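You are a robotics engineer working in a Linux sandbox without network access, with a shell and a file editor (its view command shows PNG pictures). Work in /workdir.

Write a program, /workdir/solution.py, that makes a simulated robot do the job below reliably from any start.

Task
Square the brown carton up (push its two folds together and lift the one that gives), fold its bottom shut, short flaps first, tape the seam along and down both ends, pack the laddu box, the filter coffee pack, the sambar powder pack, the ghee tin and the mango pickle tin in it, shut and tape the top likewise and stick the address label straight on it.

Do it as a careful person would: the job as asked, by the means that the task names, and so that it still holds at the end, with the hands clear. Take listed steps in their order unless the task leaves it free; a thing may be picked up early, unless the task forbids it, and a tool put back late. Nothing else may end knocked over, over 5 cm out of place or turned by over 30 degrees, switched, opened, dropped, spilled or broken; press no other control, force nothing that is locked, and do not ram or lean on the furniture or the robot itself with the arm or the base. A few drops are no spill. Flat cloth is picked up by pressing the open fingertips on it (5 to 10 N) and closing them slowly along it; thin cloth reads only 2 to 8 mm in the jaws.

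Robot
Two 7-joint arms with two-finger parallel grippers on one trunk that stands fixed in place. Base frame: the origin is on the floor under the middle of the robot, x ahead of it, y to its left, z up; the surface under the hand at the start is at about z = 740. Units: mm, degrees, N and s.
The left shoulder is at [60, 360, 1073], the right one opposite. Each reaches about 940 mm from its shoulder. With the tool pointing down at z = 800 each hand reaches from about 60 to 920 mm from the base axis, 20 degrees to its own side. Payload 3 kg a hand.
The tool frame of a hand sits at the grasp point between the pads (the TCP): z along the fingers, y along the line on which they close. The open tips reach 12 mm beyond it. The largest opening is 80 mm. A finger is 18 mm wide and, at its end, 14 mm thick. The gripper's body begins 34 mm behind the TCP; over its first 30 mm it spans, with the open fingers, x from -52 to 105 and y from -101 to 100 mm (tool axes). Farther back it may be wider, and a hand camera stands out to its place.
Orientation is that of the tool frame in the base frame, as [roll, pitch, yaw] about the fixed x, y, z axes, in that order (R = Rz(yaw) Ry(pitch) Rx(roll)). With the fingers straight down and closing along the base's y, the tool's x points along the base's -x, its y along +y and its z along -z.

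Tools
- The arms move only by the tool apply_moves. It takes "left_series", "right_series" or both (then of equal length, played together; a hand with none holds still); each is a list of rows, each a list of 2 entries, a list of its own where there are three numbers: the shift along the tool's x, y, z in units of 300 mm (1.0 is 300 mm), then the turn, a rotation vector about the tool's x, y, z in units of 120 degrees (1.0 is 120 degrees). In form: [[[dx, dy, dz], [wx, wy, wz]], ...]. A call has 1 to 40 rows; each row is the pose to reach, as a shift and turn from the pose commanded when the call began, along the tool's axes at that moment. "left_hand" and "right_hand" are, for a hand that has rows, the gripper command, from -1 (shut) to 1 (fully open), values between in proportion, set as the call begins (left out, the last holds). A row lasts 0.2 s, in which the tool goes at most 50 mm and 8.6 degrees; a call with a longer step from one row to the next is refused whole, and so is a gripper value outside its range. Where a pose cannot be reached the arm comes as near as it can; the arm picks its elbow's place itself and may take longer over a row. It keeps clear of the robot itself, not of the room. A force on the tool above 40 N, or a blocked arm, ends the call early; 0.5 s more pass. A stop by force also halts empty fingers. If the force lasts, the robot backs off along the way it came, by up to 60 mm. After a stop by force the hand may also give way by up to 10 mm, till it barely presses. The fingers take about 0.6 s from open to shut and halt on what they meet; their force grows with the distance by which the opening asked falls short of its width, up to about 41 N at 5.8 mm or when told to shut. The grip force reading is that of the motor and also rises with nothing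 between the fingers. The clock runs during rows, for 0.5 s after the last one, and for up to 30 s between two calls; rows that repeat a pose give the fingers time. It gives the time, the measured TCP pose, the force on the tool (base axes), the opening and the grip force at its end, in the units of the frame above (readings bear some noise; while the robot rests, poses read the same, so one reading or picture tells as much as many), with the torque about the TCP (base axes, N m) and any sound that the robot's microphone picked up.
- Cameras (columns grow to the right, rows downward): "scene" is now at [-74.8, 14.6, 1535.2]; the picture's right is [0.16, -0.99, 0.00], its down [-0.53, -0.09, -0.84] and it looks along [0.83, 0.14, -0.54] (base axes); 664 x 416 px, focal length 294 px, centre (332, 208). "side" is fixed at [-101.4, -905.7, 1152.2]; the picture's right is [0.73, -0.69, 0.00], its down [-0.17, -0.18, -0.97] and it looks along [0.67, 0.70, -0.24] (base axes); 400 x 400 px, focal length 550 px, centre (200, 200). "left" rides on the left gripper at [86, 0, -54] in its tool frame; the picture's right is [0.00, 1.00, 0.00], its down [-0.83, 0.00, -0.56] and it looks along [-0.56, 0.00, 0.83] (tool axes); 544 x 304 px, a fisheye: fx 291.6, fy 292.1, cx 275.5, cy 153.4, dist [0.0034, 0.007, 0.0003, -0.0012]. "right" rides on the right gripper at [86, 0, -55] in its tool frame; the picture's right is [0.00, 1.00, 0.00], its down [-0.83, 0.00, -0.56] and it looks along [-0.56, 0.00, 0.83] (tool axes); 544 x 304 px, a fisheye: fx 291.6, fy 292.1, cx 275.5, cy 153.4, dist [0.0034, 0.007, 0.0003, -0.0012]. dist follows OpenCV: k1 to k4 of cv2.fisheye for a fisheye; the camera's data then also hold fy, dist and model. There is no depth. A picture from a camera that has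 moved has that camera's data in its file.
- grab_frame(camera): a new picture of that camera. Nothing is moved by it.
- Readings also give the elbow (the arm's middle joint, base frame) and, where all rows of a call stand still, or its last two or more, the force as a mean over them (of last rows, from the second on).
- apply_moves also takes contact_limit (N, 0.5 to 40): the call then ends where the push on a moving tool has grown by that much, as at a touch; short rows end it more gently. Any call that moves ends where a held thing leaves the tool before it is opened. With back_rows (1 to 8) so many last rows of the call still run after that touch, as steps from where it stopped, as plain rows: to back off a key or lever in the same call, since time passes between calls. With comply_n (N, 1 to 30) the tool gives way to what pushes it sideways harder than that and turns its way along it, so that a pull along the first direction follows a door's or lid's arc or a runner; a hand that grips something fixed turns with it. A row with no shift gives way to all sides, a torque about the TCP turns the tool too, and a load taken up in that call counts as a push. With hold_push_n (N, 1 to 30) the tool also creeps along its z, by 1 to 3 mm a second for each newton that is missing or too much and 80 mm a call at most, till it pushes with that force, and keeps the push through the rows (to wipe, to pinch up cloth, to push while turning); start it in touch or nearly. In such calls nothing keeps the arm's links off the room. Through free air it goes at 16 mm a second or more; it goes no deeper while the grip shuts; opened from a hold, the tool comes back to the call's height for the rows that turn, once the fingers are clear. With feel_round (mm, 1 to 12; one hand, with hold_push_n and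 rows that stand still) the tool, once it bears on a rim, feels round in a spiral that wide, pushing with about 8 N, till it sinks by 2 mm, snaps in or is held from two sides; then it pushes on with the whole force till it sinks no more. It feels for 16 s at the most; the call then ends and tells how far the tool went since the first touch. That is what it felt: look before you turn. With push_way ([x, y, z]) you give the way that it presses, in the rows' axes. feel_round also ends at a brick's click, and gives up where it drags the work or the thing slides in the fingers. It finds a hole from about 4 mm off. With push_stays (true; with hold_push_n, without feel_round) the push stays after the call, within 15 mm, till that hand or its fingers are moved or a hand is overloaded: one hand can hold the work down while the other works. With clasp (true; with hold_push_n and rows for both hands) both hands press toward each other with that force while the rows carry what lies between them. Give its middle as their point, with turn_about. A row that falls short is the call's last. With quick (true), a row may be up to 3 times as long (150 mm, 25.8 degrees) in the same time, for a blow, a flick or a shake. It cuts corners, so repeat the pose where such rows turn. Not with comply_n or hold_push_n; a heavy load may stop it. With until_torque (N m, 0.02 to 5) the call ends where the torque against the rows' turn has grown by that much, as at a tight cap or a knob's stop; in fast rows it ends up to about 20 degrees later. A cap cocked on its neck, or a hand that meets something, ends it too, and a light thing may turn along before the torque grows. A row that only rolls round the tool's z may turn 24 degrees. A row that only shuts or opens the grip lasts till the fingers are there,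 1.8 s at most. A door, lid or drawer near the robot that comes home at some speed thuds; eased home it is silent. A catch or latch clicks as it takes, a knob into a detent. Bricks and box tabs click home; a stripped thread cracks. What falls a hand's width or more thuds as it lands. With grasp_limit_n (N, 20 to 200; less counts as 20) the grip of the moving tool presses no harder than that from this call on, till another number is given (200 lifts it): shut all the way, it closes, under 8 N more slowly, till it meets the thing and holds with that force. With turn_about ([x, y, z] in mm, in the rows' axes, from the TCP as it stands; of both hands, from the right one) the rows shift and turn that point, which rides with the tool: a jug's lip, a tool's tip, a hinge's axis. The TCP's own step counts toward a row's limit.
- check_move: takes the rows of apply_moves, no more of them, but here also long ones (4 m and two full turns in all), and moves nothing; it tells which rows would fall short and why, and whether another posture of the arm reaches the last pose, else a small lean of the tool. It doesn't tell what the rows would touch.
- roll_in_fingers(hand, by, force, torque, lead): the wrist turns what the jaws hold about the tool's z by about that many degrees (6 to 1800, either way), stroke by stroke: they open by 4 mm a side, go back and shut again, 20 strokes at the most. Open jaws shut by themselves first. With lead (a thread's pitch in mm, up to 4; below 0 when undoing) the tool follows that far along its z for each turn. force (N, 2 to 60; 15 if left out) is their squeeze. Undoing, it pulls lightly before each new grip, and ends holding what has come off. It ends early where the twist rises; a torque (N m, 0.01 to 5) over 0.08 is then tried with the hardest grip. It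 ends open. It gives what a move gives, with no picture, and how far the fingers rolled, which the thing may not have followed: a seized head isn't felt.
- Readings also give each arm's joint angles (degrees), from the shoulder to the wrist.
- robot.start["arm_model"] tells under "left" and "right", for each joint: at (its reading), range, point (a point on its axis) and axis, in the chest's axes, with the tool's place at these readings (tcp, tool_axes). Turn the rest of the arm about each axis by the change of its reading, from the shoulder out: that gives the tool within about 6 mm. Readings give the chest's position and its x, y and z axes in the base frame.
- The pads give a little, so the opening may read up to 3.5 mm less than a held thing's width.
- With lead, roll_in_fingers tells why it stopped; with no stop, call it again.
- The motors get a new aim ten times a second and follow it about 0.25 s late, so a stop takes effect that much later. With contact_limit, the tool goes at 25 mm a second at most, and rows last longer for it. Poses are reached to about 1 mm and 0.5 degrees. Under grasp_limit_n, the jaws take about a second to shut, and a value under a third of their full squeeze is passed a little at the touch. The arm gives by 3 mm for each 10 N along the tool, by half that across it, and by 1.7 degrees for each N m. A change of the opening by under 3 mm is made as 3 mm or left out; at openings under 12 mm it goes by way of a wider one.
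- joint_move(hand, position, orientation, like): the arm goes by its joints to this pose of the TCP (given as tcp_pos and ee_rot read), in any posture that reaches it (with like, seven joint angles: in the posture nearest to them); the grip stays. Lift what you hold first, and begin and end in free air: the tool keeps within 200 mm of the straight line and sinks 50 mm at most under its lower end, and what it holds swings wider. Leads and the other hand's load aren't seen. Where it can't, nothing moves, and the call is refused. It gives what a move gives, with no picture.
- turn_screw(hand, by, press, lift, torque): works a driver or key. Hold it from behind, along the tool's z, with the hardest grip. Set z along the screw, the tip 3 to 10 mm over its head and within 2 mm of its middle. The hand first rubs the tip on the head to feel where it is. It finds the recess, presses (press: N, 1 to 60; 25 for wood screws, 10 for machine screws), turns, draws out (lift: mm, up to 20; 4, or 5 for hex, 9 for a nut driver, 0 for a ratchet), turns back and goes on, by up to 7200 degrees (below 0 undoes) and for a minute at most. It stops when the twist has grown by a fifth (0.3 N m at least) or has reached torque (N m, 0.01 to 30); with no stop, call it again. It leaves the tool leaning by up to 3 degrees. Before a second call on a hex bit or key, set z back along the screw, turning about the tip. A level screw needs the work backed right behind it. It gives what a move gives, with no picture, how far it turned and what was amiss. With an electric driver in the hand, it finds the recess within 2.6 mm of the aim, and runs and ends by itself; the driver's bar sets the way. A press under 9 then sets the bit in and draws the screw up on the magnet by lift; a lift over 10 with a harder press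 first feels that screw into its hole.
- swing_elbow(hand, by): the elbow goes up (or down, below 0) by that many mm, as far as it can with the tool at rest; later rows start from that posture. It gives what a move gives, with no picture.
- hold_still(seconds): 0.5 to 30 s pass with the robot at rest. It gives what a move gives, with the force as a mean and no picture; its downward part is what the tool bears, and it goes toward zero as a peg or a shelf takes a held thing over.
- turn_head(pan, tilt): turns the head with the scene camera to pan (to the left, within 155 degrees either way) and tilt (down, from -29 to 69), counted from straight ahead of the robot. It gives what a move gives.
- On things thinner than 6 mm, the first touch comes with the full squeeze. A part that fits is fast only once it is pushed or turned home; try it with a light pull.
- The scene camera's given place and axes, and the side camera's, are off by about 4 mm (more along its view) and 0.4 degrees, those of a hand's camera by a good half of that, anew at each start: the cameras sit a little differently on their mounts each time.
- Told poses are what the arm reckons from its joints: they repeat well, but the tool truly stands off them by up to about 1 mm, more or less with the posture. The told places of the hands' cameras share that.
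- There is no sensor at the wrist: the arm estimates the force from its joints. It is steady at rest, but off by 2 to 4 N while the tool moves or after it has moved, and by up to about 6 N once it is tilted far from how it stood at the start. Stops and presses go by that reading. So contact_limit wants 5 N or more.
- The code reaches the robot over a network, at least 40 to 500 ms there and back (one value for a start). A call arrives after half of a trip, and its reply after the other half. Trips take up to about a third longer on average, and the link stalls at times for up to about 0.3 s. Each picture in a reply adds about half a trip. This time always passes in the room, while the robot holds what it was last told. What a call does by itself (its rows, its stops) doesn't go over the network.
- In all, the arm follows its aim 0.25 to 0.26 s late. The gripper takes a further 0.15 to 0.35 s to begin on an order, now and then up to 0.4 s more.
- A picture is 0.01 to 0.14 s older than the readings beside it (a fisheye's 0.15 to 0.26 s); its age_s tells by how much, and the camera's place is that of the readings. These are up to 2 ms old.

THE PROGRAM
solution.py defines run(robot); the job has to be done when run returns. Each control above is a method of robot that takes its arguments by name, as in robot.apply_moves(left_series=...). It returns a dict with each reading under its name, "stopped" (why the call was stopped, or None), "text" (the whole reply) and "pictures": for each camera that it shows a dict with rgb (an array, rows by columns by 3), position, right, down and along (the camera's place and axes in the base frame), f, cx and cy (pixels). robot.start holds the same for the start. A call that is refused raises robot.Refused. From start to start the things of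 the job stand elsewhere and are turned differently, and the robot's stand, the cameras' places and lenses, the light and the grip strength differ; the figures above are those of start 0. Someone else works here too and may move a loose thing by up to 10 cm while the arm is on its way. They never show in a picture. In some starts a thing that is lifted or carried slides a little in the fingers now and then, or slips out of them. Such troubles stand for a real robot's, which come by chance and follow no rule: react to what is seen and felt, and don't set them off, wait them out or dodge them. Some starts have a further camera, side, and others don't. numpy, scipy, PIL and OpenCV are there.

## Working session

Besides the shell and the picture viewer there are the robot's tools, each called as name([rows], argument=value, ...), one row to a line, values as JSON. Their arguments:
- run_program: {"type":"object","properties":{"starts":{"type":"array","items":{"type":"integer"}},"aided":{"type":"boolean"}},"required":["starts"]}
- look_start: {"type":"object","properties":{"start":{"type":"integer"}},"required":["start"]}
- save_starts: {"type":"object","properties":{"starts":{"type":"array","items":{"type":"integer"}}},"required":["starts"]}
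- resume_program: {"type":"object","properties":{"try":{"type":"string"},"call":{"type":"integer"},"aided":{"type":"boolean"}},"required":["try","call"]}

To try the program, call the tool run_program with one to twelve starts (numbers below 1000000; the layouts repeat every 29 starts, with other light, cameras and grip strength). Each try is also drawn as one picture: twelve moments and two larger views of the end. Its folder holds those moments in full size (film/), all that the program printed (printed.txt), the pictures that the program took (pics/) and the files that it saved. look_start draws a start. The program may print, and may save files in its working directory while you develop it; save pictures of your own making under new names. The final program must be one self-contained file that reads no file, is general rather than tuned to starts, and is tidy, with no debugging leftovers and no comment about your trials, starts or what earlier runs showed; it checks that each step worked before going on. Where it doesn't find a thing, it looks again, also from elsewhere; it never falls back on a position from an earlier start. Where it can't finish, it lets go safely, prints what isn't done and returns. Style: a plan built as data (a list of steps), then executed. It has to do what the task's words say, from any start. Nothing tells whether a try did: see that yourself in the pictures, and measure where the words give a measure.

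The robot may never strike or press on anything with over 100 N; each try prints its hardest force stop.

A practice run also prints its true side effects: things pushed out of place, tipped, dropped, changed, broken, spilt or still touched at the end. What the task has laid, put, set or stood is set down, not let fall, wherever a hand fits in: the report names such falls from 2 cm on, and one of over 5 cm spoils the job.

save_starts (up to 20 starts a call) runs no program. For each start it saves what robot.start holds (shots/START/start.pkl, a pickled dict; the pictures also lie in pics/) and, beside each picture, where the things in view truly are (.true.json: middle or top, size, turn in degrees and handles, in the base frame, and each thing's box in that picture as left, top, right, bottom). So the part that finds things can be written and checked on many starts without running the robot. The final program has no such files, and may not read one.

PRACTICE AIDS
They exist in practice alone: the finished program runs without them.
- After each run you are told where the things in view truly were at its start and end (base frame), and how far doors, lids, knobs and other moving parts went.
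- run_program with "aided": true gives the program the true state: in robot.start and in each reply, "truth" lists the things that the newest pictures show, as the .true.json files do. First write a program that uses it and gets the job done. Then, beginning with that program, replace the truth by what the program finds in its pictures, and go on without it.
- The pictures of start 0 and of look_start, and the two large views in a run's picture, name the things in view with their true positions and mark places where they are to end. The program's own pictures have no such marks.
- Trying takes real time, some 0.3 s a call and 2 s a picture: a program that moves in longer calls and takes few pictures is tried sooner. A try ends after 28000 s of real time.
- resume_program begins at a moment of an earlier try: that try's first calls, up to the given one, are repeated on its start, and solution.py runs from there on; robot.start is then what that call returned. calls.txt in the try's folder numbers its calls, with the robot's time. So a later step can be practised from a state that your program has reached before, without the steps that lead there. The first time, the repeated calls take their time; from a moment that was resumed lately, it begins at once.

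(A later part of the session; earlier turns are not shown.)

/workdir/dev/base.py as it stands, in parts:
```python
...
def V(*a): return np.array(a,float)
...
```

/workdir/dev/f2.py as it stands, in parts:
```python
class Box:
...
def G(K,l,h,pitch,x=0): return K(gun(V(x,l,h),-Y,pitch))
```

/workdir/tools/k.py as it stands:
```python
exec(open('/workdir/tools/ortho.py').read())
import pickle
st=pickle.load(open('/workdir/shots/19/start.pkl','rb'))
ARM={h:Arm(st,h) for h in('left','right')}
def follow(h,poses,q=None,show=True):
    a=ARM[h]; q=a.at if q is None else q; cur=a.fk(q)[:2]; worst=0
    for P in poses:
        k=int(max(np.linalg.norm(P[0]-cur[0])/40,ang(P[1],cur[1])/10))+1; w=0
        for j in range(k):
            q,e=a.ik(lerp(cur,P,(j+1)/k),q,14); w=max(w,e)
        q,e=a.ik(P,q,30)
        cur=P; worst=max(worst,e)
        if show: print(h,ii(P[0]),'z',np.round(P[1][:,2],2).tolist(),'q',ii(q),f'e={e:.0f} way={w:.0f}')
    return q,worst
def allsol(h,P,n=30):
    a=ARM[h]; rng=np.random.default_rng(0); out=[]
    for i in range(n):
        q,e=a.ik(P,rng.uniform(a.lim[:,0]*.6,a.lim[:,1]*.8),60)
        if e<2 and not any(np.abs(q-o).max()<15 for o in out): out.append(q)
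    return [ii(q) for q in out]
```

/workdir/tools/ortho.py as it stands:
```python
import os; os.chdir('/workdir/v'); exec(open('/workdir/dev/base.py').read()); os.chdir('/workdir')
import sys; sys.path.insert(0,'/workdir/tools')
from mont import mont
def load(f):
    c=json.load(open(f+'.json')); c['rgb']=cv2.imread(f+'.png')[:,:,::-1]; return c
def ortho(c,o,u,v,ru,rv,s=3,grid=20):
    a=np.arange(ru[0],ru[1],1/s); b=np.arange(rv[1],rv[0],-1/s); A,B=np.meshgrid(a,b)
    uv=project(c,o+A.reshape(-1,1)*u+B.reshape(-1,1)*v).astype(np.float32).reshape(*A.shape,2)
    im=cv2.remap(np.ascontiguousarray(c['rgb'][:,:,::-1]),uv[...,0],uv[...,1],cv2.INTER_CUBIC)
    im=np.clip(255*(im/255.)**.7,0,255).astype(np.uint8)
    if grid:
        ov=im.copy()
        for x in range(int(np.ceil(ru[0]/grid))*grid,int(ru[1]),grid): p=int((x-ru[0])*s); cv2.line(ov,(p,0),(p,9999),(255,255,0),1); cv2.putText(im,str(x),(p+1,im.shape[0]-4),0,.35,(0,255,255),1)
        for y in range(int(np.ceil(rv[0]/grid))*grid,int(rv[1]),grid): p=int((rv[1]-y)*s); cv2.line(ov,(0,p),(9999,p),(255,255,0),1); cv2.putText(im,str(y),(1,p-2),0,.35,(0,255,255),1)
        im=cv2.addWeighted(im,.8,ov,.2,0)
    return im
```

View /workdir/v/a.png

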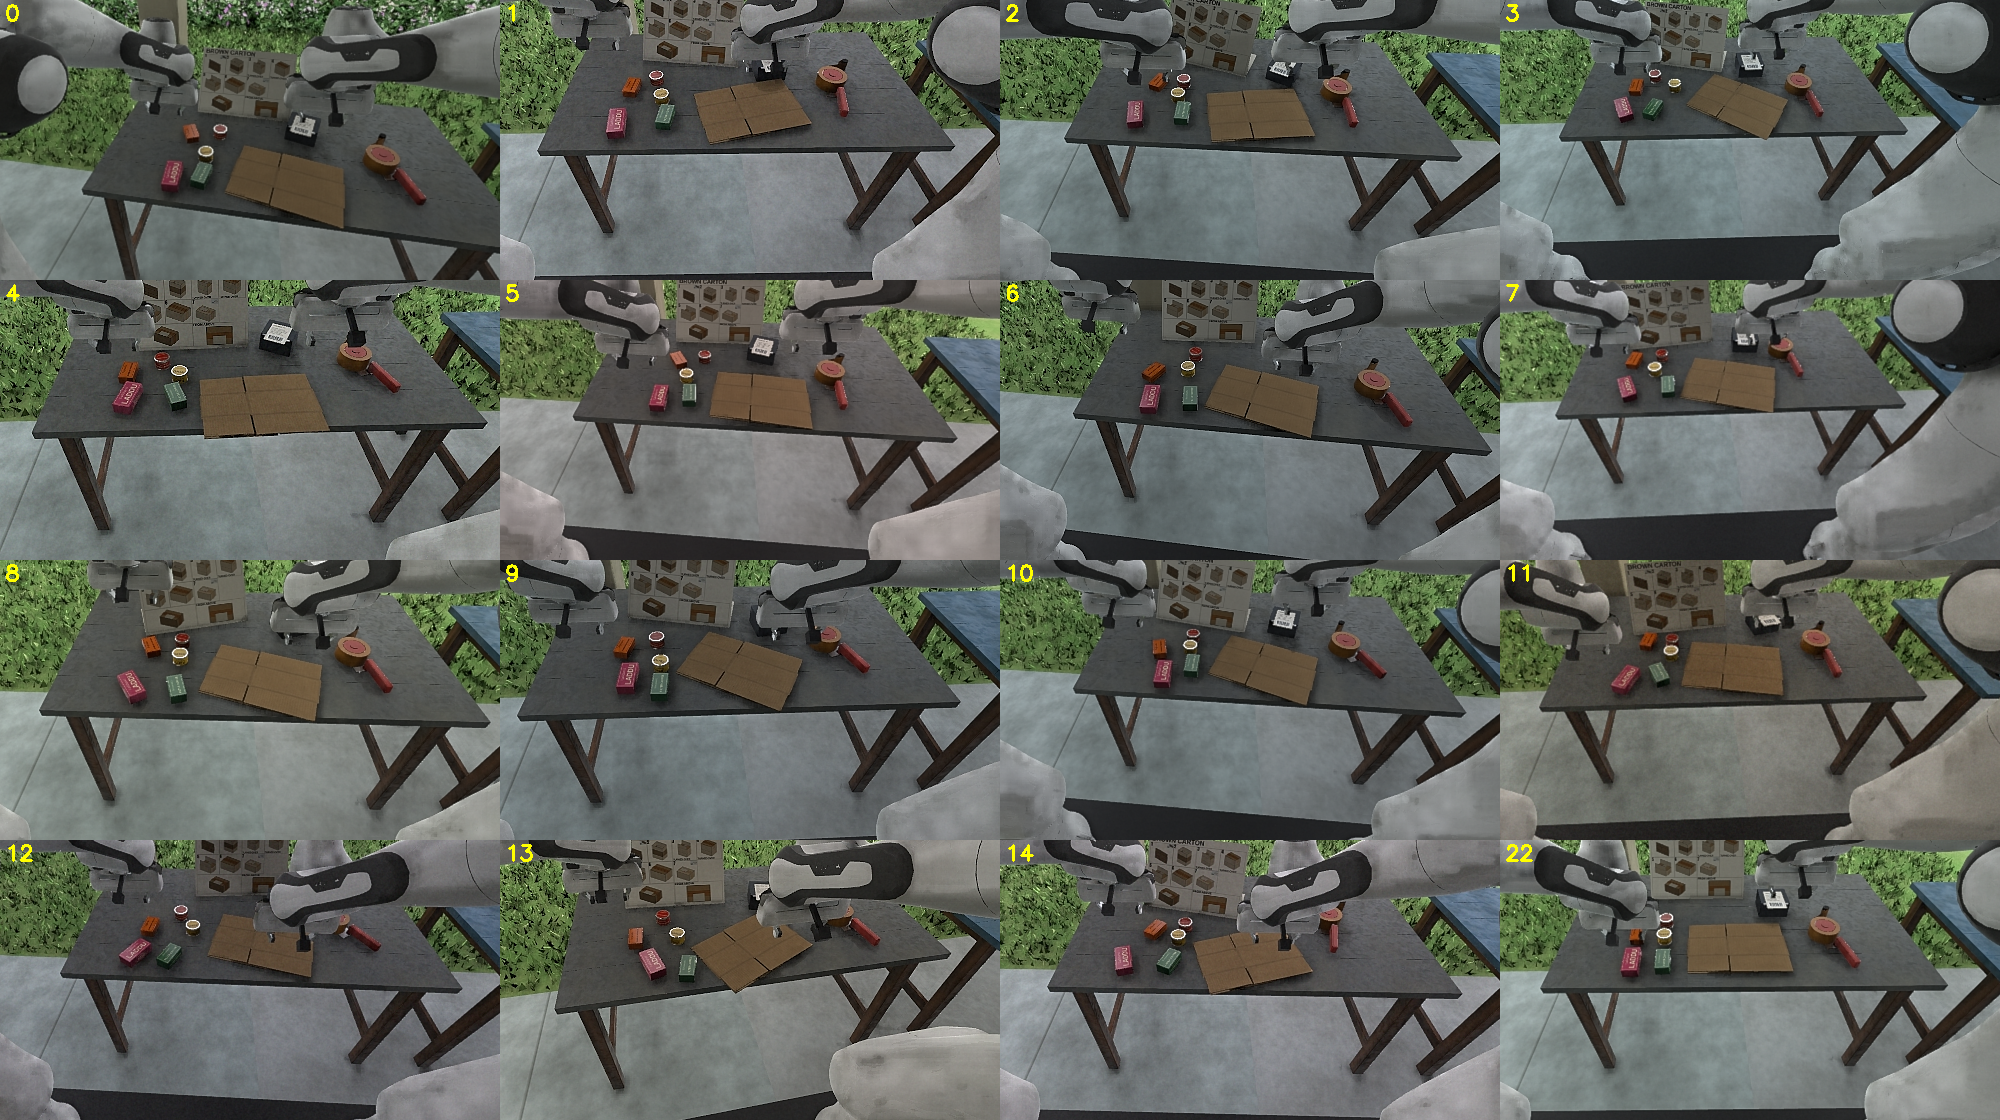

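```bash
cd /workdir; grep -E "^#(12[1569]|13[0-9]|14[0-4]) " runs/043*/log.txt | cut -d'|' -f1 | grep -o "^#[0-9]*\|R\[.*" | paste - - | cut -c1-100; cat > /tmp/g.py <<'E'
exec(open('/workdir/tools/k.py').read())
for f in('sq','fl','f2'): exec(open(f'/workdir/dev/{f}.py').read())
for top in (843,916.5):
    K=Box(V(660,-190,0),-14,top); print(top)
    q=np.array([0,10,0,130,-120,30,-56.])
    P=[G(K,-170,36,85),G(K,-126,-50,85),G(K,-126,-50,110),G(K,-126,-50,135),G(K,-126,0,135),G(K,-110,12,110),G(K,0,12,75),G(K,110,12,60),G(K,126,-8,10),G(K,126,-55,10),G(K,240,-55,60)]
    follow('right',P,q)
E
python3 /tmp/g.py
```

```text
#121	R[711,-519,870] w50.4 q[-25,33,11,107,-4,31,-23] 
#125	R[712,-518,969] F[0,-1,-3] q[-25,23,12,106,-1,43,-23] 
#126	R[610,-310,1058] F[-1,-1,-6] q[9,-7,2,145,-139,44,-32] 
#129	R[625,-281,977] e[0,2,0]/0 F[-2,-1,-7] q[12,6,4,142,-141,54,-25] 
#130	R[631,-261,976] e[0,-1,-1]/2 F[-2,-8,-5] q[13,8,5,140,-138,56,-29] 
#131	R[631,-262,1022] e[0,0,-1]/2 F[-2,-5,-4] q[12,2,5,140,-135,50,-33] 
#132	R[635,-242,1034] e[0,2,0]/0 F[-2,-1,-3] q[13,2,6,138,-132,50,-34] 
#133	R[646,-204,1034] q[15,5,8,134,-127,52,-37] 
#134	#135
#136	R[706,16,1004] e[1,2,1]/1 F[-1,-2,3] q[30,36,15,98,-108,72,-94] 
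#137	R[721,70,1002] e[2,1,1]/1 q[34,44,15,85,-107,74,-100] 
#138	R[737,132,939] F[-1,0,-6] q[41,64,12,60,-106,78,-123] 
#139	R[736,129,940] e[1,2,0]/0 F[-2,1,-6] q[41,63,12,62,-106,78,-122] 
#140	R[736,128,892] e[1,2,-1]/0 F[-1,0,-6] q[42,69,11,57,-106,77,-120] 
#141	#142
R[722,76,966] e[1,1,-1]/0 F[-2,0,-5] q[30,45,18,87,-112,68,-57] 	#143
R[721,76,1222] F[0,-1,-7] q[26,28,23,82,-99,64,-80] 	#144
R[609,-338,1223] e[0,3,0]/0 F[-2,0,-5] q[3,-22,-1,136,-126,23,-53] 	
843
right [615,-372,1058] z [0.95, -0.25, -0.17] q [2,-8,0,144,-154,39,-23] e=0 way=0
right [625,-329,972] z [0.95, -0.25, -0.17] q [6,6,2,143,-150,52,-20] e=0 way=0
right [607,-401,948] z [0.97, -0.18, -0.16] q [-1,7,-1,148,-164,55,16] e=29 way=29
right [594,-456,895] z [0.99, -0.12, -0.12] q [6,16,-16,150,-164,69,51] e=113 way=113
right [594,-456,945] z [0.99, -0.12, -0.12] q [-5,6,-6,151,-164,61,48] e=113 way=113
right [611,-386,1010] z [0.97, -0.18, -0.16] q [0,-2,0,146,-164,45,12] e=9 way=77
right [663,-176,1035] z [0.94, -0.28, -0.17] q [20,9,6,129,-124,53,-50] e=0 way=0
right [701,-25,1025] z [0.93, -0.32, -0.15] q [34,27,5,106,-108,62,-76] e=0 way=0
right [731,96,898] z [0.91, -0.4, -0.03] q [49,62,-4,69,-99,72,-128] e=0 way=0
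right [731,96,851] z [0.91, -0.4, -0.03] q [50,68,-6,64,-97,71,-126] e=0 way=0
right [733,101,958] z [0.93, -0.32, -0.15] q [46,51,-2,76,-98,63,-83] e=0 way=0
916.5
right [615,-372,1132] z [0.95, -0.25, -0.17] q [3,-15,-3,140,-148,29,-32] e=0 way=0
right [625,-329,1046] z [0.95, -0.25, -0.17] q [6,-4,1,142,-147,43,-27] e=0 way=0
right [607,-401,1022] z [0.97, -0.18, -0.16] q [-1,-4,-1,147,-164,43,13] e=20 way=20
right [594,-456,968] z [0.99, -0.12, -0.12] q [-8,3,-3,151,-164,57,48] e=109 way=109
right [594,-456,1018] z [0.99, -0.12, -0.12] q [-8,-5,-3,150,-164,48,48] e=100 way=105
right [611,-386,1084] z [0.97, -0.18, -0.16] q [1,-11,-2,143,-163,34,8] e=0 way=65
right [663,-176,1108] z [0.94, -0.28, -0.17] q [18,2,6,128,-118,47,-59] e=0 way=0
right [701,-25,1098] z [0.93, -0.32, -0.15] q [33,20,6,106,-105,60,-83] e=0 way=0
right [731,96,972] z [0.91, -0.4, -0.03] q [48,53,-3,74,-99,72,-132] e=0 way=0
right [731,96,925] z [0.91, -0.4, -0.03] q [49,58,-4,71,-99,72,-129] e=0 way=0
right [733,101,1031] z [0.93, -0.32, -0.15] q [45,44,-1,78,-97,63,-89] e=0 way=0
```

```bash
cd /workdir; ls; ls dev tools; cat dev/base.py
```

```text
__pycache__
dev
lg.sh
lq.sh
mk.sh
pics
runs
shots
show.sh
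solution.py
start0
tools
v
dev:
base.py
e1.py
e10.py
e11.py
e12.py
e13.py
e14.py
e15.py
e16.py
e17.py
e18.py
e19.py
e2.py
e3.py
e4.py
e5.py
e6.py
e7.py
e8.py
e9.py
f2.py
f3.py
fl.py
sq.py

tools:
gunrel.py
hand.py
k.py
mont.py
ortho.py
import time, json
import numpy as np, cv2
from scipy.spatial.transform import Rotation as Rot
np.set_printoptions(precision=1, suppress=True, linewidth=200)
X,Y,Z=np.eye(3)
def V(*a): return np.array(a,float)
def unit(v): v=np.asarray(v,float); return v/np.linalg.norm(v)
def rot(axis,deg): return Rot.from_rotvec(unit(axis)*np.radians(deg)).as_matrix()
def frame(z,x):
    z=unit(z); x=unit(np.asarray(x,float)-np.dot(x,z)*z); return np.column_stack([x,np.cross(z,x),z])
DOWN=frame(-Z,-X)
def ang(A,B): return np.degrees(Rot.from_matrix(A.T@B).magnitude())
def pose_of(r,h): return np.array(r[h+'_tcp_pos'],float),Rot.from_euler('xyz',r[h+'_ee_rot'],degrees=True).as_matrix()
def lerp(a,b,t):
    w=Rot.from_matrix(a[1].T@b[1]).as_rotvec()
    return a[0]+(b[0]-a[0])*t, a[1]@Rot.from_rotvec(w*t).as_matrix()
LOG=open('log.txt','w')
def log(*a,**k): print(*a,file=LOG,flush=True)
def angs(r):
    T={t['name']:t for t in r.get('truth',[])}; TR.update(T); c=T.get('brown carton')
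    s=f"C{np.array(c['centre']).astype(int).tolist()} y{c['yaw']:.0f} t{c['tilt']} " if c else ''
    return s+' '.join(''.join(w[0] for w in n.split()[2:])+f"={t['now']:.0f}" for n,t in sorted(T.items()) if 'now' in t and abs(t['now'])>.9 and 'back wall' not in n and not('right wall' in n and 'brown carton left wall' in T))
def ii(a): return '['+','.join(str(int(round(x))) for x in a)+']'
class Bot:
    def __init__(s,robot):
        s.r=robot; s.last=robot.start; s.cmd={h:pose_of(robot.start,h) for h in('left','right')}; s.n=0; s.showq=False; s.strict=True; s.mem={}
        s.arm={h:Arm(robot.start,h) for h in s.cmd} if 'arm_model' in robot.start else None
        if robot.start['clock']>0:
            import glob,pickle
            for f in sorted(glob.glob('/workdir/runs/*/states.pkl'))[::-1]:
                hit=None; best=9
                with open(f,'rb') as fh:
                    try:
                        while True:
                            key,st=pickle.load(fh)
                            if key[0] is not None and abs(key[0]-robot.start['clock'])<.45 and np.allclose(key[1]+key[2],s.key(robot.start)[1]+s.key(robot.start)[2],atol=.6): hit=hit if hit and best<=abs(key[0]-robot.start['clock']) else st; best=min(best,abs(key[0]-robot.start['clock']))
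                    except EOFError: pass
                if hit: s.cmd,s.n,s.mem=hit[:3]; TR.update(hit[3]); log('resumed',f,s.n); break
            else: log('NO STATE')
    def key(s,r): return (r.get('clock'),tuple(r.get('left_tcp_pos',())),tuple(r.get('right_tcp_pos',())))
    def save(s,r):
        import pickle
        with open('states.pkl','ab') as fh: pickle.dump(((r.get('clock',s.last['clock']),)+s.key(s.last)[1:],(s.cmd,s.n,s.mem,TR)),fh)
    def pose(s,h): return pose_of(s.last,h)
    def rows(s,h,poses):
        p0,R0=s.cmd[h]
        return [[(R0.T@(p-p0)/300).tolist(),(np.degrees(Rot.from_matrix(R0.T@R).as_rotvec())/120).tolist()] for p,R in poses]
    def move(s,left=None,right=None,lg=None,rg=None,mm=40,deg=8,hold=0,tag='',**kw):
        ways={h:(w if isinstance(w,list) else [w]) for h,w in(('left',left),('right',right)) if w is not None}
        n=max(len(w) for w in ways.values())
        for h in ways: ways[h]=[s.cmd[h]]+ways[h]+[ways[h][-1]]*(n-len(ways[h]))
        seq={h:[] for h in ways}
        for i in range(n):
            k=max(1,*[int(np.ceil(max(np.linalg.norm(w[i+1][0]-w[i][0])/mm,ang(w[i][1],w[i+1][1])/deg)-1e-6)) for w in ways.values()])
            for h,w in ways.items(): seq[h]+=[lerp(w[i],w[i+1],(j+1)/k) for j in range(k)]
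        for h in seq: seq[h]+=[seq[h][-1]]*hold
        N=len(next(iter(seq.values())))
        for a in range(0,N,40):
            args=dict(kw)
            for h in seq: args[h+'_series']=s.rows(h,seq[h][a:a+40])
            if lg is not None: args['left_hand']=float(lg)/40-1
            if rg is not None: args['right_hand']=float(rg)/40-1
            t=time.time(); r=s.r.apply_moves(**args); s.last=r; s.n+=1
            line=f"#{s.n} {tag}"
            for h in seq:
                s.cmd[h]=seq[h][a:a+40][-1]
                p,R=s.pose(h); e=np.linalg.norm(p-s.cmd[h][0]); ea=ang(R,s.cmd[h][1])
                line+=f" {h[0].upper()}{ii(p)}"+(f" e{ii(p-s.cmd[h][0])}/{ea:.0f}" if e>2 or ea>1.5 else '')+(f" F{ii(r[h+'_force'])}" if np.linalg.norm(r[h+'_force'])>3 else '')+(f" w{r[h+'_grip_width']:.1f}" if (lg,rg)[h=='right'] is not None else '')+(f" q{ii(r[h+'_joint angles'])}" if s.showq or ea>4 else '')
                if r['stopped'] or 'hold_push_n' in kw or 'comply_n' in kw: s.cmd[h]=(p,R)
            log(line,'|',angs(r),(r['stopped'] or '')[:75]); s.save(r)
            extra=[l for l in r['text'].split('\n') if not l.startswith(('clock','left_','right_','chest','head','pictures','truth','left joints','right joints','stops so','stopped in'))]
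            if extra: log('   ',extra)
            if 'out of reach' in r['text'] and s.strict: snap(s,'fail'); raise SystemError('reach')
            if r['stopped'] and 'contact_limit' not in kw and s.strict: snap(s,'fail'); raise SystemError('stop')
            if r['stopped']: break
        return r
    def grip(s,left=None,right=None,hold=3,**kw):
        return s.move(left=s.cmd['left'] if left is not None else None,right=s.cmd['right'] if right is not None else None,lg=left,rg=right,hold=hold,**kw)
    def pic(s,cam,name=None):
        r=s.r.grab_frame(camera=cam); s.n+=1; p=r['pictures'][cam]
        if 'truth' in r: s.truth={t['name']:t for t in r['truth']}; TR.update(s.truth)
        s.save(r)
        if name:
            cv2.imwrite(name+'.png',p['rgb'][:,:,::-1]); json.dump({k:(np.asarray(v).tolist()) for k,v in p.items() if k!='rgb'},open(name+'.json','w'))
        return p
CAM_P=V(86,0,-54.5); CAM_R=np.column_stack([Y,V(-.826,0,-.5635),V(-.5635,0,.826)])
def look_pose(eye,target,up):
    a=unit(np.asarray(target,float)-eye); d=unit(-(np.asarray(up,float)-np.dot(up,a)*a)); C=np.column_stack([np.cross(d,a),d,a]); R=C@CAM_R.T
    R=Rot.from_matrix(R).as_matrix()
    return np.asarray(eye,float)-R@CAM_P,R
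class Arm:
    def __init__(s,start,h):
        m=start['arm_model'][h]; C=np.array(start['chest axes']).T; c=np.array(start['chest position'])
        s.at=np.array(m['at']); s.lim=np.array(m['range']); s.pt=np.array(m['point'])@C.T+c; s.ax=np.array(m['axis'])@C.T
        s.ax/=np.linalg.norm(s.ax,axis=1)[:,None]; s.tcp=C@m['tcp']+c; s.R=Rot.from_matrix(C@np.array(m['tool_axes']).T).as_matrix()
    def fk(s,q):
        Rs=Rot.from_rotvec(s.ax*np.radians(q-s.at)[:,None]).as_matrix(); R=np.eye(3); t=np.zeros(3); P=[];A=[]
        for i in range(7):
            P.append(R@s.pt[i]+t); A.append(R@s.ax[i]); t=t+R@(s.pt[i]-Rs[i]@s.pt[i]); R=R@Rs[i]
        return R@s.tcp+t,R@s.R,np.array(P),np.array(A)
    def ik(s,pose,q,n=40):
        q=np.array(q,float); mid=s.lim.mean(1); mid[[1,3,5]]=10,100,75
        for k in range(n):
            p,R,P,A=s.fk(q); e=np.r_[(pose[0]-p)/300,Rot.from_matrix(pose[1]@R.T).as_rotvec()]
            if k>3 and np.linalg.norm(e)<1e-3: break
            J=np.vstack([np.cross(A,p-P).T/300,A.T]); Ji=J.T@np.linalg.inv(J@J.T+1e-3*np.eye(6))
            pull=-np.radians(q-mid)*V(.3,0,1,0,.2,.2,.05)*(0.3 if k<n-10 else 0)
            d=Ji@e+(np.eye(7)-Ji@J)@pull; d*=min(1,.3/max(1e-9,np.abs(d).max()))
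            q=np.clip(q+np.degrees(d),s.lim[:,0],s.lim[:,1])
            q[3]=max(q[3],27)
        p,R,_,_=s.fk(q)
        return q,np.linalg.norm(p-pose[0])+3*ang(R,pose[1])
def project(c,P):
    d=np.atleast_2d(P)-np.array(c['position']); x=d@np.array(c['right']); y=d@np.array(c['down']); z=d@np.array(c['along'])
    if c.get('model')=='fisheye':
        r=np.hypot(x,y)+1e-9; t=np.arctan2(r,z); k=c['dist']; td=t*(1+k[0]*t**2+k[1]*t**4+k[2]*t**6+k[3]*t**8)
        return np.c_[c['cx']+c['f']*td*x/r,c['cy']+c['fy']*td*y/r]
    return np.c_[c['cx']+c['f']*x/z,c['cy']+c['f']*y/z]
def rays(c,uv):
    uv=np.atleast_2d(np.asarray(uv,float)); x=(uv[:,0]-c['cx'])/c['f']; y=(uv[:,1]-c['cy'])/c.get('fy',c['f']); z=np.ones(len(x))
    if c.get('model')=='fisheye':
        td=np.hypot(x,y)+1e-9; t=td.copy(); k=c['dist']
        for _ in range(5): t=td/(1+k[0]*t**2+k[1]*t**4+k[2]*t**6+k[3]*t**8)
        x,y,z=np.sin(t)*x/td,np.sin(t)*y/td,np.cos(t)
    d=np.c_[x,y,z]@np.array([c['right'],c['down'],c['along']]); return d/np.linalg.norm(d,axis=1)[:,None]
def on_plane(c,uv,o,n=Z):
    d=rays(c,uv); p=np.array(c['position']); o=Z*o if np.isscalar(o) else o
    return p+d*(((o-p)@n)/(d@n))[:,None]
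TR={}
def snap(b,name,cams=('scene','side','left','right')):
    for c in cams: b.pic(c,f'{name}_{c}')
    log(f'#{b.n} snap',name)

def T(n): return TR['brown carton'+(' '+n if n else '')]
def TC(n): return np.array(T(n)['centre'])
```

```bash
cd /workdir; cat dev/sq.py dev/fl.py dev/f2.py dev/f3.py
```

```text
def T(n): return TR['brown carton'+(' '+n if n else '')]
def TC(n): return np.array(T(n)['centre'])
def tipose(x,y,z,side,tilt):
    R=rot(X,-side*tilt)@frame(-Z,Y*side)
    return V(x,y,z)-R@V(-9,0,0),R
def both(x,th,sq,B,a=None):
    t=np.radians(th); d=np.sqrt(220**2+150**2+2*220*150*np.cos(t)); a0=np.arcsin(150*np.sin(t)/d); c=t-a0
    k=max(0,1-th/40); a=a0+c*k if a is None else np.radians(a); c=t-a
    tl=np.clip(np.degrees(c)-36,0,50); trr=np.clip(np.degrees(a)-30,0,50)*(th>50)
    return tipose(x,B+220*np.cos(a)-sq,754+220*np.sin(a),1,tl),tipose(x,B-150*np.cos(c)+sq,754+150*np.sin(c),-1,trr)
def path(b,ps,**kw): return b.move(left=[p[0] for p in ps],right=[p[1] for p in ps],**kw)
def square(b,thmax=130):
    x=715
    L,R=both(x,0,-12,-175)
    b.move(left=(L[0]+100*Z,L[1]),right=(R[0]+100*Z,R[1]),lg=50,rg=50); b.pic('side')
    path(b,[((L[0]+15*Z,L[1]),(R[0]+15*Z,R[1]))]); path(b,[(L,R)],mm=5)
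    path(b,[both(x,0,14,-175)],mm=5)
    path(b,[both(x,th,sq,-175) for th,sq in ((4,14),(8,12),(12,9),(16,6),(22,3))],mm=4)
    path(b,[both(x-(th-20)*.3,th,-1,-175-(th-20)*1.0) for th in range(30,91,10)],mm=10)
    x=694;B=-245
    path(b,[both(x,th,-2,B,min(45,35+(th-90)*.4)) for th in (100,110,120,130,135)],mm=8,deg=4,hold=0)
    path(b,[both(x,th,-2,B,a) for th,a in ((135,38),(125,30),(116,22),(112,17))],mm=8,deg=4)
    L,R=b.cmd['left'],b.cmd['right']
    b.move(left=(L[0]+V(0,15,0),L[1]),mm=3)
    b.move(left=(L[0]+V(0,30,0),L[1]),mm=3)
    b.move(left=(L[0]+V(0,60,30),L[1]),right=(R[0]+V(0,-40,20),R[1]),mm=10)
def cl(c,tilt,roll,sq,yaw=0,off=V(0,0,0)):
    out=[]; t=np.radians(tilt); Q=rot(Z,yaw)
    for side in (1,-1):
        R=Q@rot(X,side*tilt)@rot(Y,roll)@frame(-side*Y,-Z)
        out.append((c+Q@(side*(114+12*np.cos(t)+9*np.sin(t)-sq)*Y+rot(Y,roll)@off),R))
    return out
def stand(b):
    c=(TC('left wall')+TC('right wall'))/2; c[2]=819; yaw=T('')['yaw']+90; off=V(-38,0,0)
    path(b,[cl(c+110*Z,30,45,-45,yaw,off),cl(c+60*Z,0,90,-30,yaw,off),cl(c,0,90,-25,yaw,off)],lg=30,rg=30,mm=25)
    path(b,[cl(c,0,90,5,yaw,off)],mm=4)
    c2=V(700,-130,900)
    path(b,[cl(c+20*Z,0,90,5,yaw,off),cl(c2,0,90,5,0,off)],mm=15,deg=5)
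    assert TC('')[2]>780
    path(b,[cl(c2,0,r,5,0,off) for r in (120,150,180)],mm=15)
    snap(b,'a',('side','scene'))
    c3=V(700,-130,740+125.5)
    path(b,[cl(c3+8*Z,0,180,5,0,off)],mm=15)
    path(b,[cl(c3,0,180,5,0,off)],mm=2)
    path(b,[cl(c3,0,180,-20,0,off)],mm=5)
    snap(b,'b',('side','scene'))
    path(b,[cl(c3+40*Z,0,180,-70,0,off),cl(c3+200*Z,20,135,-100,0,off)])
    b.move(left=(V(650,150,1080),DOWN),right=(V(650,-400,1080),DOWN))
    snap(b,'c',('side','scene'))
def touch(R,fy,P,n):
    """tool pose whose finger (centre at tool y=fy) touches the plane (P,n) at P"""
    m=R.T@n; sup=9*abs(m[0])+7*abs(m[1])+7*abs(m[2])
    return P+n*sup-R@V(0,fy,5),R
def shorts(c,top,a,r,off=0):
    out=[]; a=np.radians(a)
    for s in (1,-1):
        H=V(c[0],c[1]+s*110,top-4); d=V(0,-s*np.sin(a),np.cos(a)); n=V(0,s*np.cos(a),np.sin(a))
        out.append(touch(rot(X,-s*30)@DOWN,-s*47,H+r*d+(4+off)*n,n))
    return out
def up(ps,v): return [(p+v,R) for p,R in ps]
def foldshorts(b,c,top):
    path(b,[up(shorts(c,top,0,58,25),60*Z),shorts(c,top,0,58,10)],lg=80,rg=80,mm=20)
    path(b,[shorts(c,top,a,58) for a in (0,15,30,45)],mm=8)
    path(b,[shorts(c,top,a,r) for a,r in ((60,56),(75,54),(90,52))],mm=8)
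    path(b,[shorts(c,top,a,r) for a,r in ((100,52),(110,52))],mm=4)
    snap(b,'a',('side','scene'))
    path(b,[shorts(c,top,a,52) for a in (90,70,50)],mm=10)
    path(b,[up(shorts(c,top,40,55),60*Z)],mm=20)
def longf(c,top,s,a,r,R,fy,off=0,dy=0):
    a=np.radians(a); H=V(c[0]+s*75,c[1]+dy,top); d=V(-s*np.sin(a),0,np.cos(a)); n=V(s*np.cos(a),0,np.sin(a))
    return touch(R,fy,H+r*d+(4+off)*n,n)
def endpinch(c,top,s,a,out=0,r=62,side=1,roll0=180):
    """long flap on side s (+1 far), folded by a; hand at the end `side`"""
    Q=rot(Y,-s*a); H=V(c[0]+s*75,c[1]+side*(110-6+out),top)
    return H+Q@V(s*2,0,r),Q@rot(Y,roll0)@frame(-side*Y,-Z)
GU=58
def gun(c,nose,pitch,g=10):
    n=unit(nose); u=n*np.cos(np.radians(pitch))-Z*np.sin(np.radians(pitch)); R=frame(np.cross(Z,n),-u)
    return c-R@V(-(235-GU),-33,0),R@rot(Y,-g)
def about(P,c,yaw,to=None):
    Q=rot(Z,yaw); c=V(c[0],c[1],0); to=c if to is None else V(to[0],to[1],0)
    return to+Q@(P[0]-c),Q@P[1]
def holder(c,top,yaw,h):
    R=rot(X,55)@frame(-Y,-Z)
    return about(touch(R,0,V(c[0],c[1]+85,top+4+h),Z),c,yaw)
def W(side,tilt,roll,yaw=0): return rot(Z,yaw)@rot(X,side*tilt)@rot(Y,roll)@frame(-side*Y,-Z)
def pressflat(b,c,top,yaw):
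    H=lambda h: holder(c,top,yaw,h); z0=H(0)[0][2]; h=64
    b.move(left=H(76),lg=80)
    for w in (80,68,56,44,34):
        tip=75*np.cos(np.arcsin((79-w/2)/75.1))
        h=min(h,max(tip-4,b.pose('left')[0][2]-z0-9))
        if w<80: b.grip(left=w,hold=1)
        b.move(left=H(h),mm=3)
    b.move(left=H(15),mm=4); b.move(left=H(-5),mm=3)
class Box:
    def __init__(s,c,yaw,top): s.o=V(c[0],c[1],top); s.Q=rot(Z,yaw); s.yaw=yaw; s.top=top
    def __call__(s,P): return s.o+s.Q@P[0],s.Q@P[1]
O=V(0,0,0)
def shift(P,v): return P[0]+v,P[1]
def bpath(b,K,ps,**kw): return b.move(left=[K(p[0]) for p in ps],right=[K(p[1]) for p in ps],**kw)
def shut_flaps(b,K):
    S=lambda a,r,off=0: shorts(O,0,a,r,off)
    bpath(b,K,[up(S(0,58,25),60*Z),S(0,58,10)],lg=80,rg=80,mm=20)
    bpath(b,K,[S(a,r) for a,r in ((0,58),(15,58),(30,58),(45,58),(60,56),(75,54),(90,52))],mm=8)
    bpath(b,K,[S(a,r) for a,r in ((100,52),(112,52))],mm=4)
    bpath(b,K,[S(a,52) for a in (90,70,50)]+[up(S(40,55),60*Z)],mm=10)
    # left holds both short flaps
    HS=lambda h: K((V(-42,0,12+h),DOWN))
    E=lambda s,a,o=0: K(endpinch(O,-1,s,a,o,r=64,side=-1))
    b.showq=True
    b.move(left=HS(110),right=[K((V(30,-230,170),W(-1,45,135))),E(1,0,70)],rg=70)
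    b.move(left=HS(50),mm=15); b.move(left=HS(-1),mm=5)
    b.move(right=E(1,0),mm=10); b.grip(right=0)
    b.move(right=[E(1,a) for a in range(6,75,6)]+[E(1,74)],deg=4); snap(b,'a',('side','scene'))
    b.move(right=[E(1,a) for a in range(68,41,-6)],deg=6); b.grip(right=16); b.move(right=E(1,44,50),mm=10)
    b.move(left=HS(60),mm=10)
    H=lambda h,x=0: K(touch(W(1,60,0),0,V(x,80,4+h),Z))
    b.move(left=[HS(130),H(130,-0)],right=E(-1,0,60),rg=70)
    b.move(right=E(-1,0),mm=10); b.grip(right=0)
    b.move(right=[E(-1,a) for a in range(6,75,6)]+[E(-1,74)],deg=4)
    b.move(left=H(65,12),mm=15); b.move(left=H(13,12),mm=4); snap(b,'b',('side','scene','left'))
    b.grip(right=10); b.move(right=E(-1,72,50),mm=10)
    b.move(left=[H(0,6),H(-15,0)],mm=3)
def getgun(b,K):
    u=rot(Z,10)@X; P=V(655,-530,769)+GU*u; R=frame(-Z,-u)@rot(Y,-10)
    b.move(right=[K((V(0,-200,100),W(-1,10,180))),K((V(0,-270,130),W(-1,50,120))),(P+200*Z,R),(P+100*Z,R)],rg=50); b.move(right=(P,R),mm=15); b.grip(right=0); b.pic('right')
    b.move(right=(P+200*Z,R),mm=20)
    b.move(right=[(V(680,-420,1080),rot(Z,-15)@rot(X,-50)@R),G(K,-170,36,85)],deg=6)
def G(K,l,h,pitch,x=0): return K(gun(V(x,l,h),-Y,pitch))
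def spread_short(a,r,off=0):
    out=[]; a=np.radians(a)
    for s in (1,-1):
        H=V(0,s*112,-4); d=V(0,s*np.sin(a),np.cos(a)); n=V(0,-s*np.cos(a),np.sin(a))
        out.append(touch(rot(X,-s*15)@DOWN,-s*47,H+r*d+(2+off)*n,n))
    return out
def spread_long(a,r,off=0,lean=20):
    out=[]; a=np.radians(a)
    for s,side in ((-1,1),(1,-1)):
        H=V(s*77,0,0); d=V(s*np.sin(a),0,np.cos(a)); n=V(-s*np.cos(a),0,np.sin(a))
        R=rot(X,-side*lean)@rot(Y,s*10)@frame(-Z,s*X); m=R.T@n
        sup=9*abs(m[0])+14*abs(m[1])+7*abs(m[2])
        out.append((H+r*d+(2+off+sup)*n-R@V(0,0,5),R))
    return out
FAR=frame(-Z,X)
def place(x,l,z,size,lean,rho,depth=3,lift=0):
    Q=rot(X,-rho+1e-9); s=1 if rho>=0 else -1
    low=V(x,l+s*size[1]/2,z+lift)
    return low+Q@V(0,-s*size[1]/2,size[2]-depth),Q@rot(Y,-lean+1e-9)@FAR
def getK(b,top):
    b.pic('scene'); b.pic('side'); yaw=T('')['yaw']+90; c=TC('')+rot(Z,yaw)@X*(-77 if TC('')[0]>680 else 77); log('K',c,yaw); return Box(c,yaw,top)
def putgun(b):
    u=rot(Z,10)@X; P=V(655,-530,769)+GU*u; R=frame(-Z,-u)@rot(Y,-10)
    b.move(right=[(V(680,-420,1080),rot(Z,-15)@rot(X,-50)@R),(P+200*Z,R),(P+25*Z,R)],deg=6)
    b.move(right=(P-3*Z,R),mm=4,contact_limit=8); b.grip(right=50); b.move(right=(P+200*Z,R))
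```

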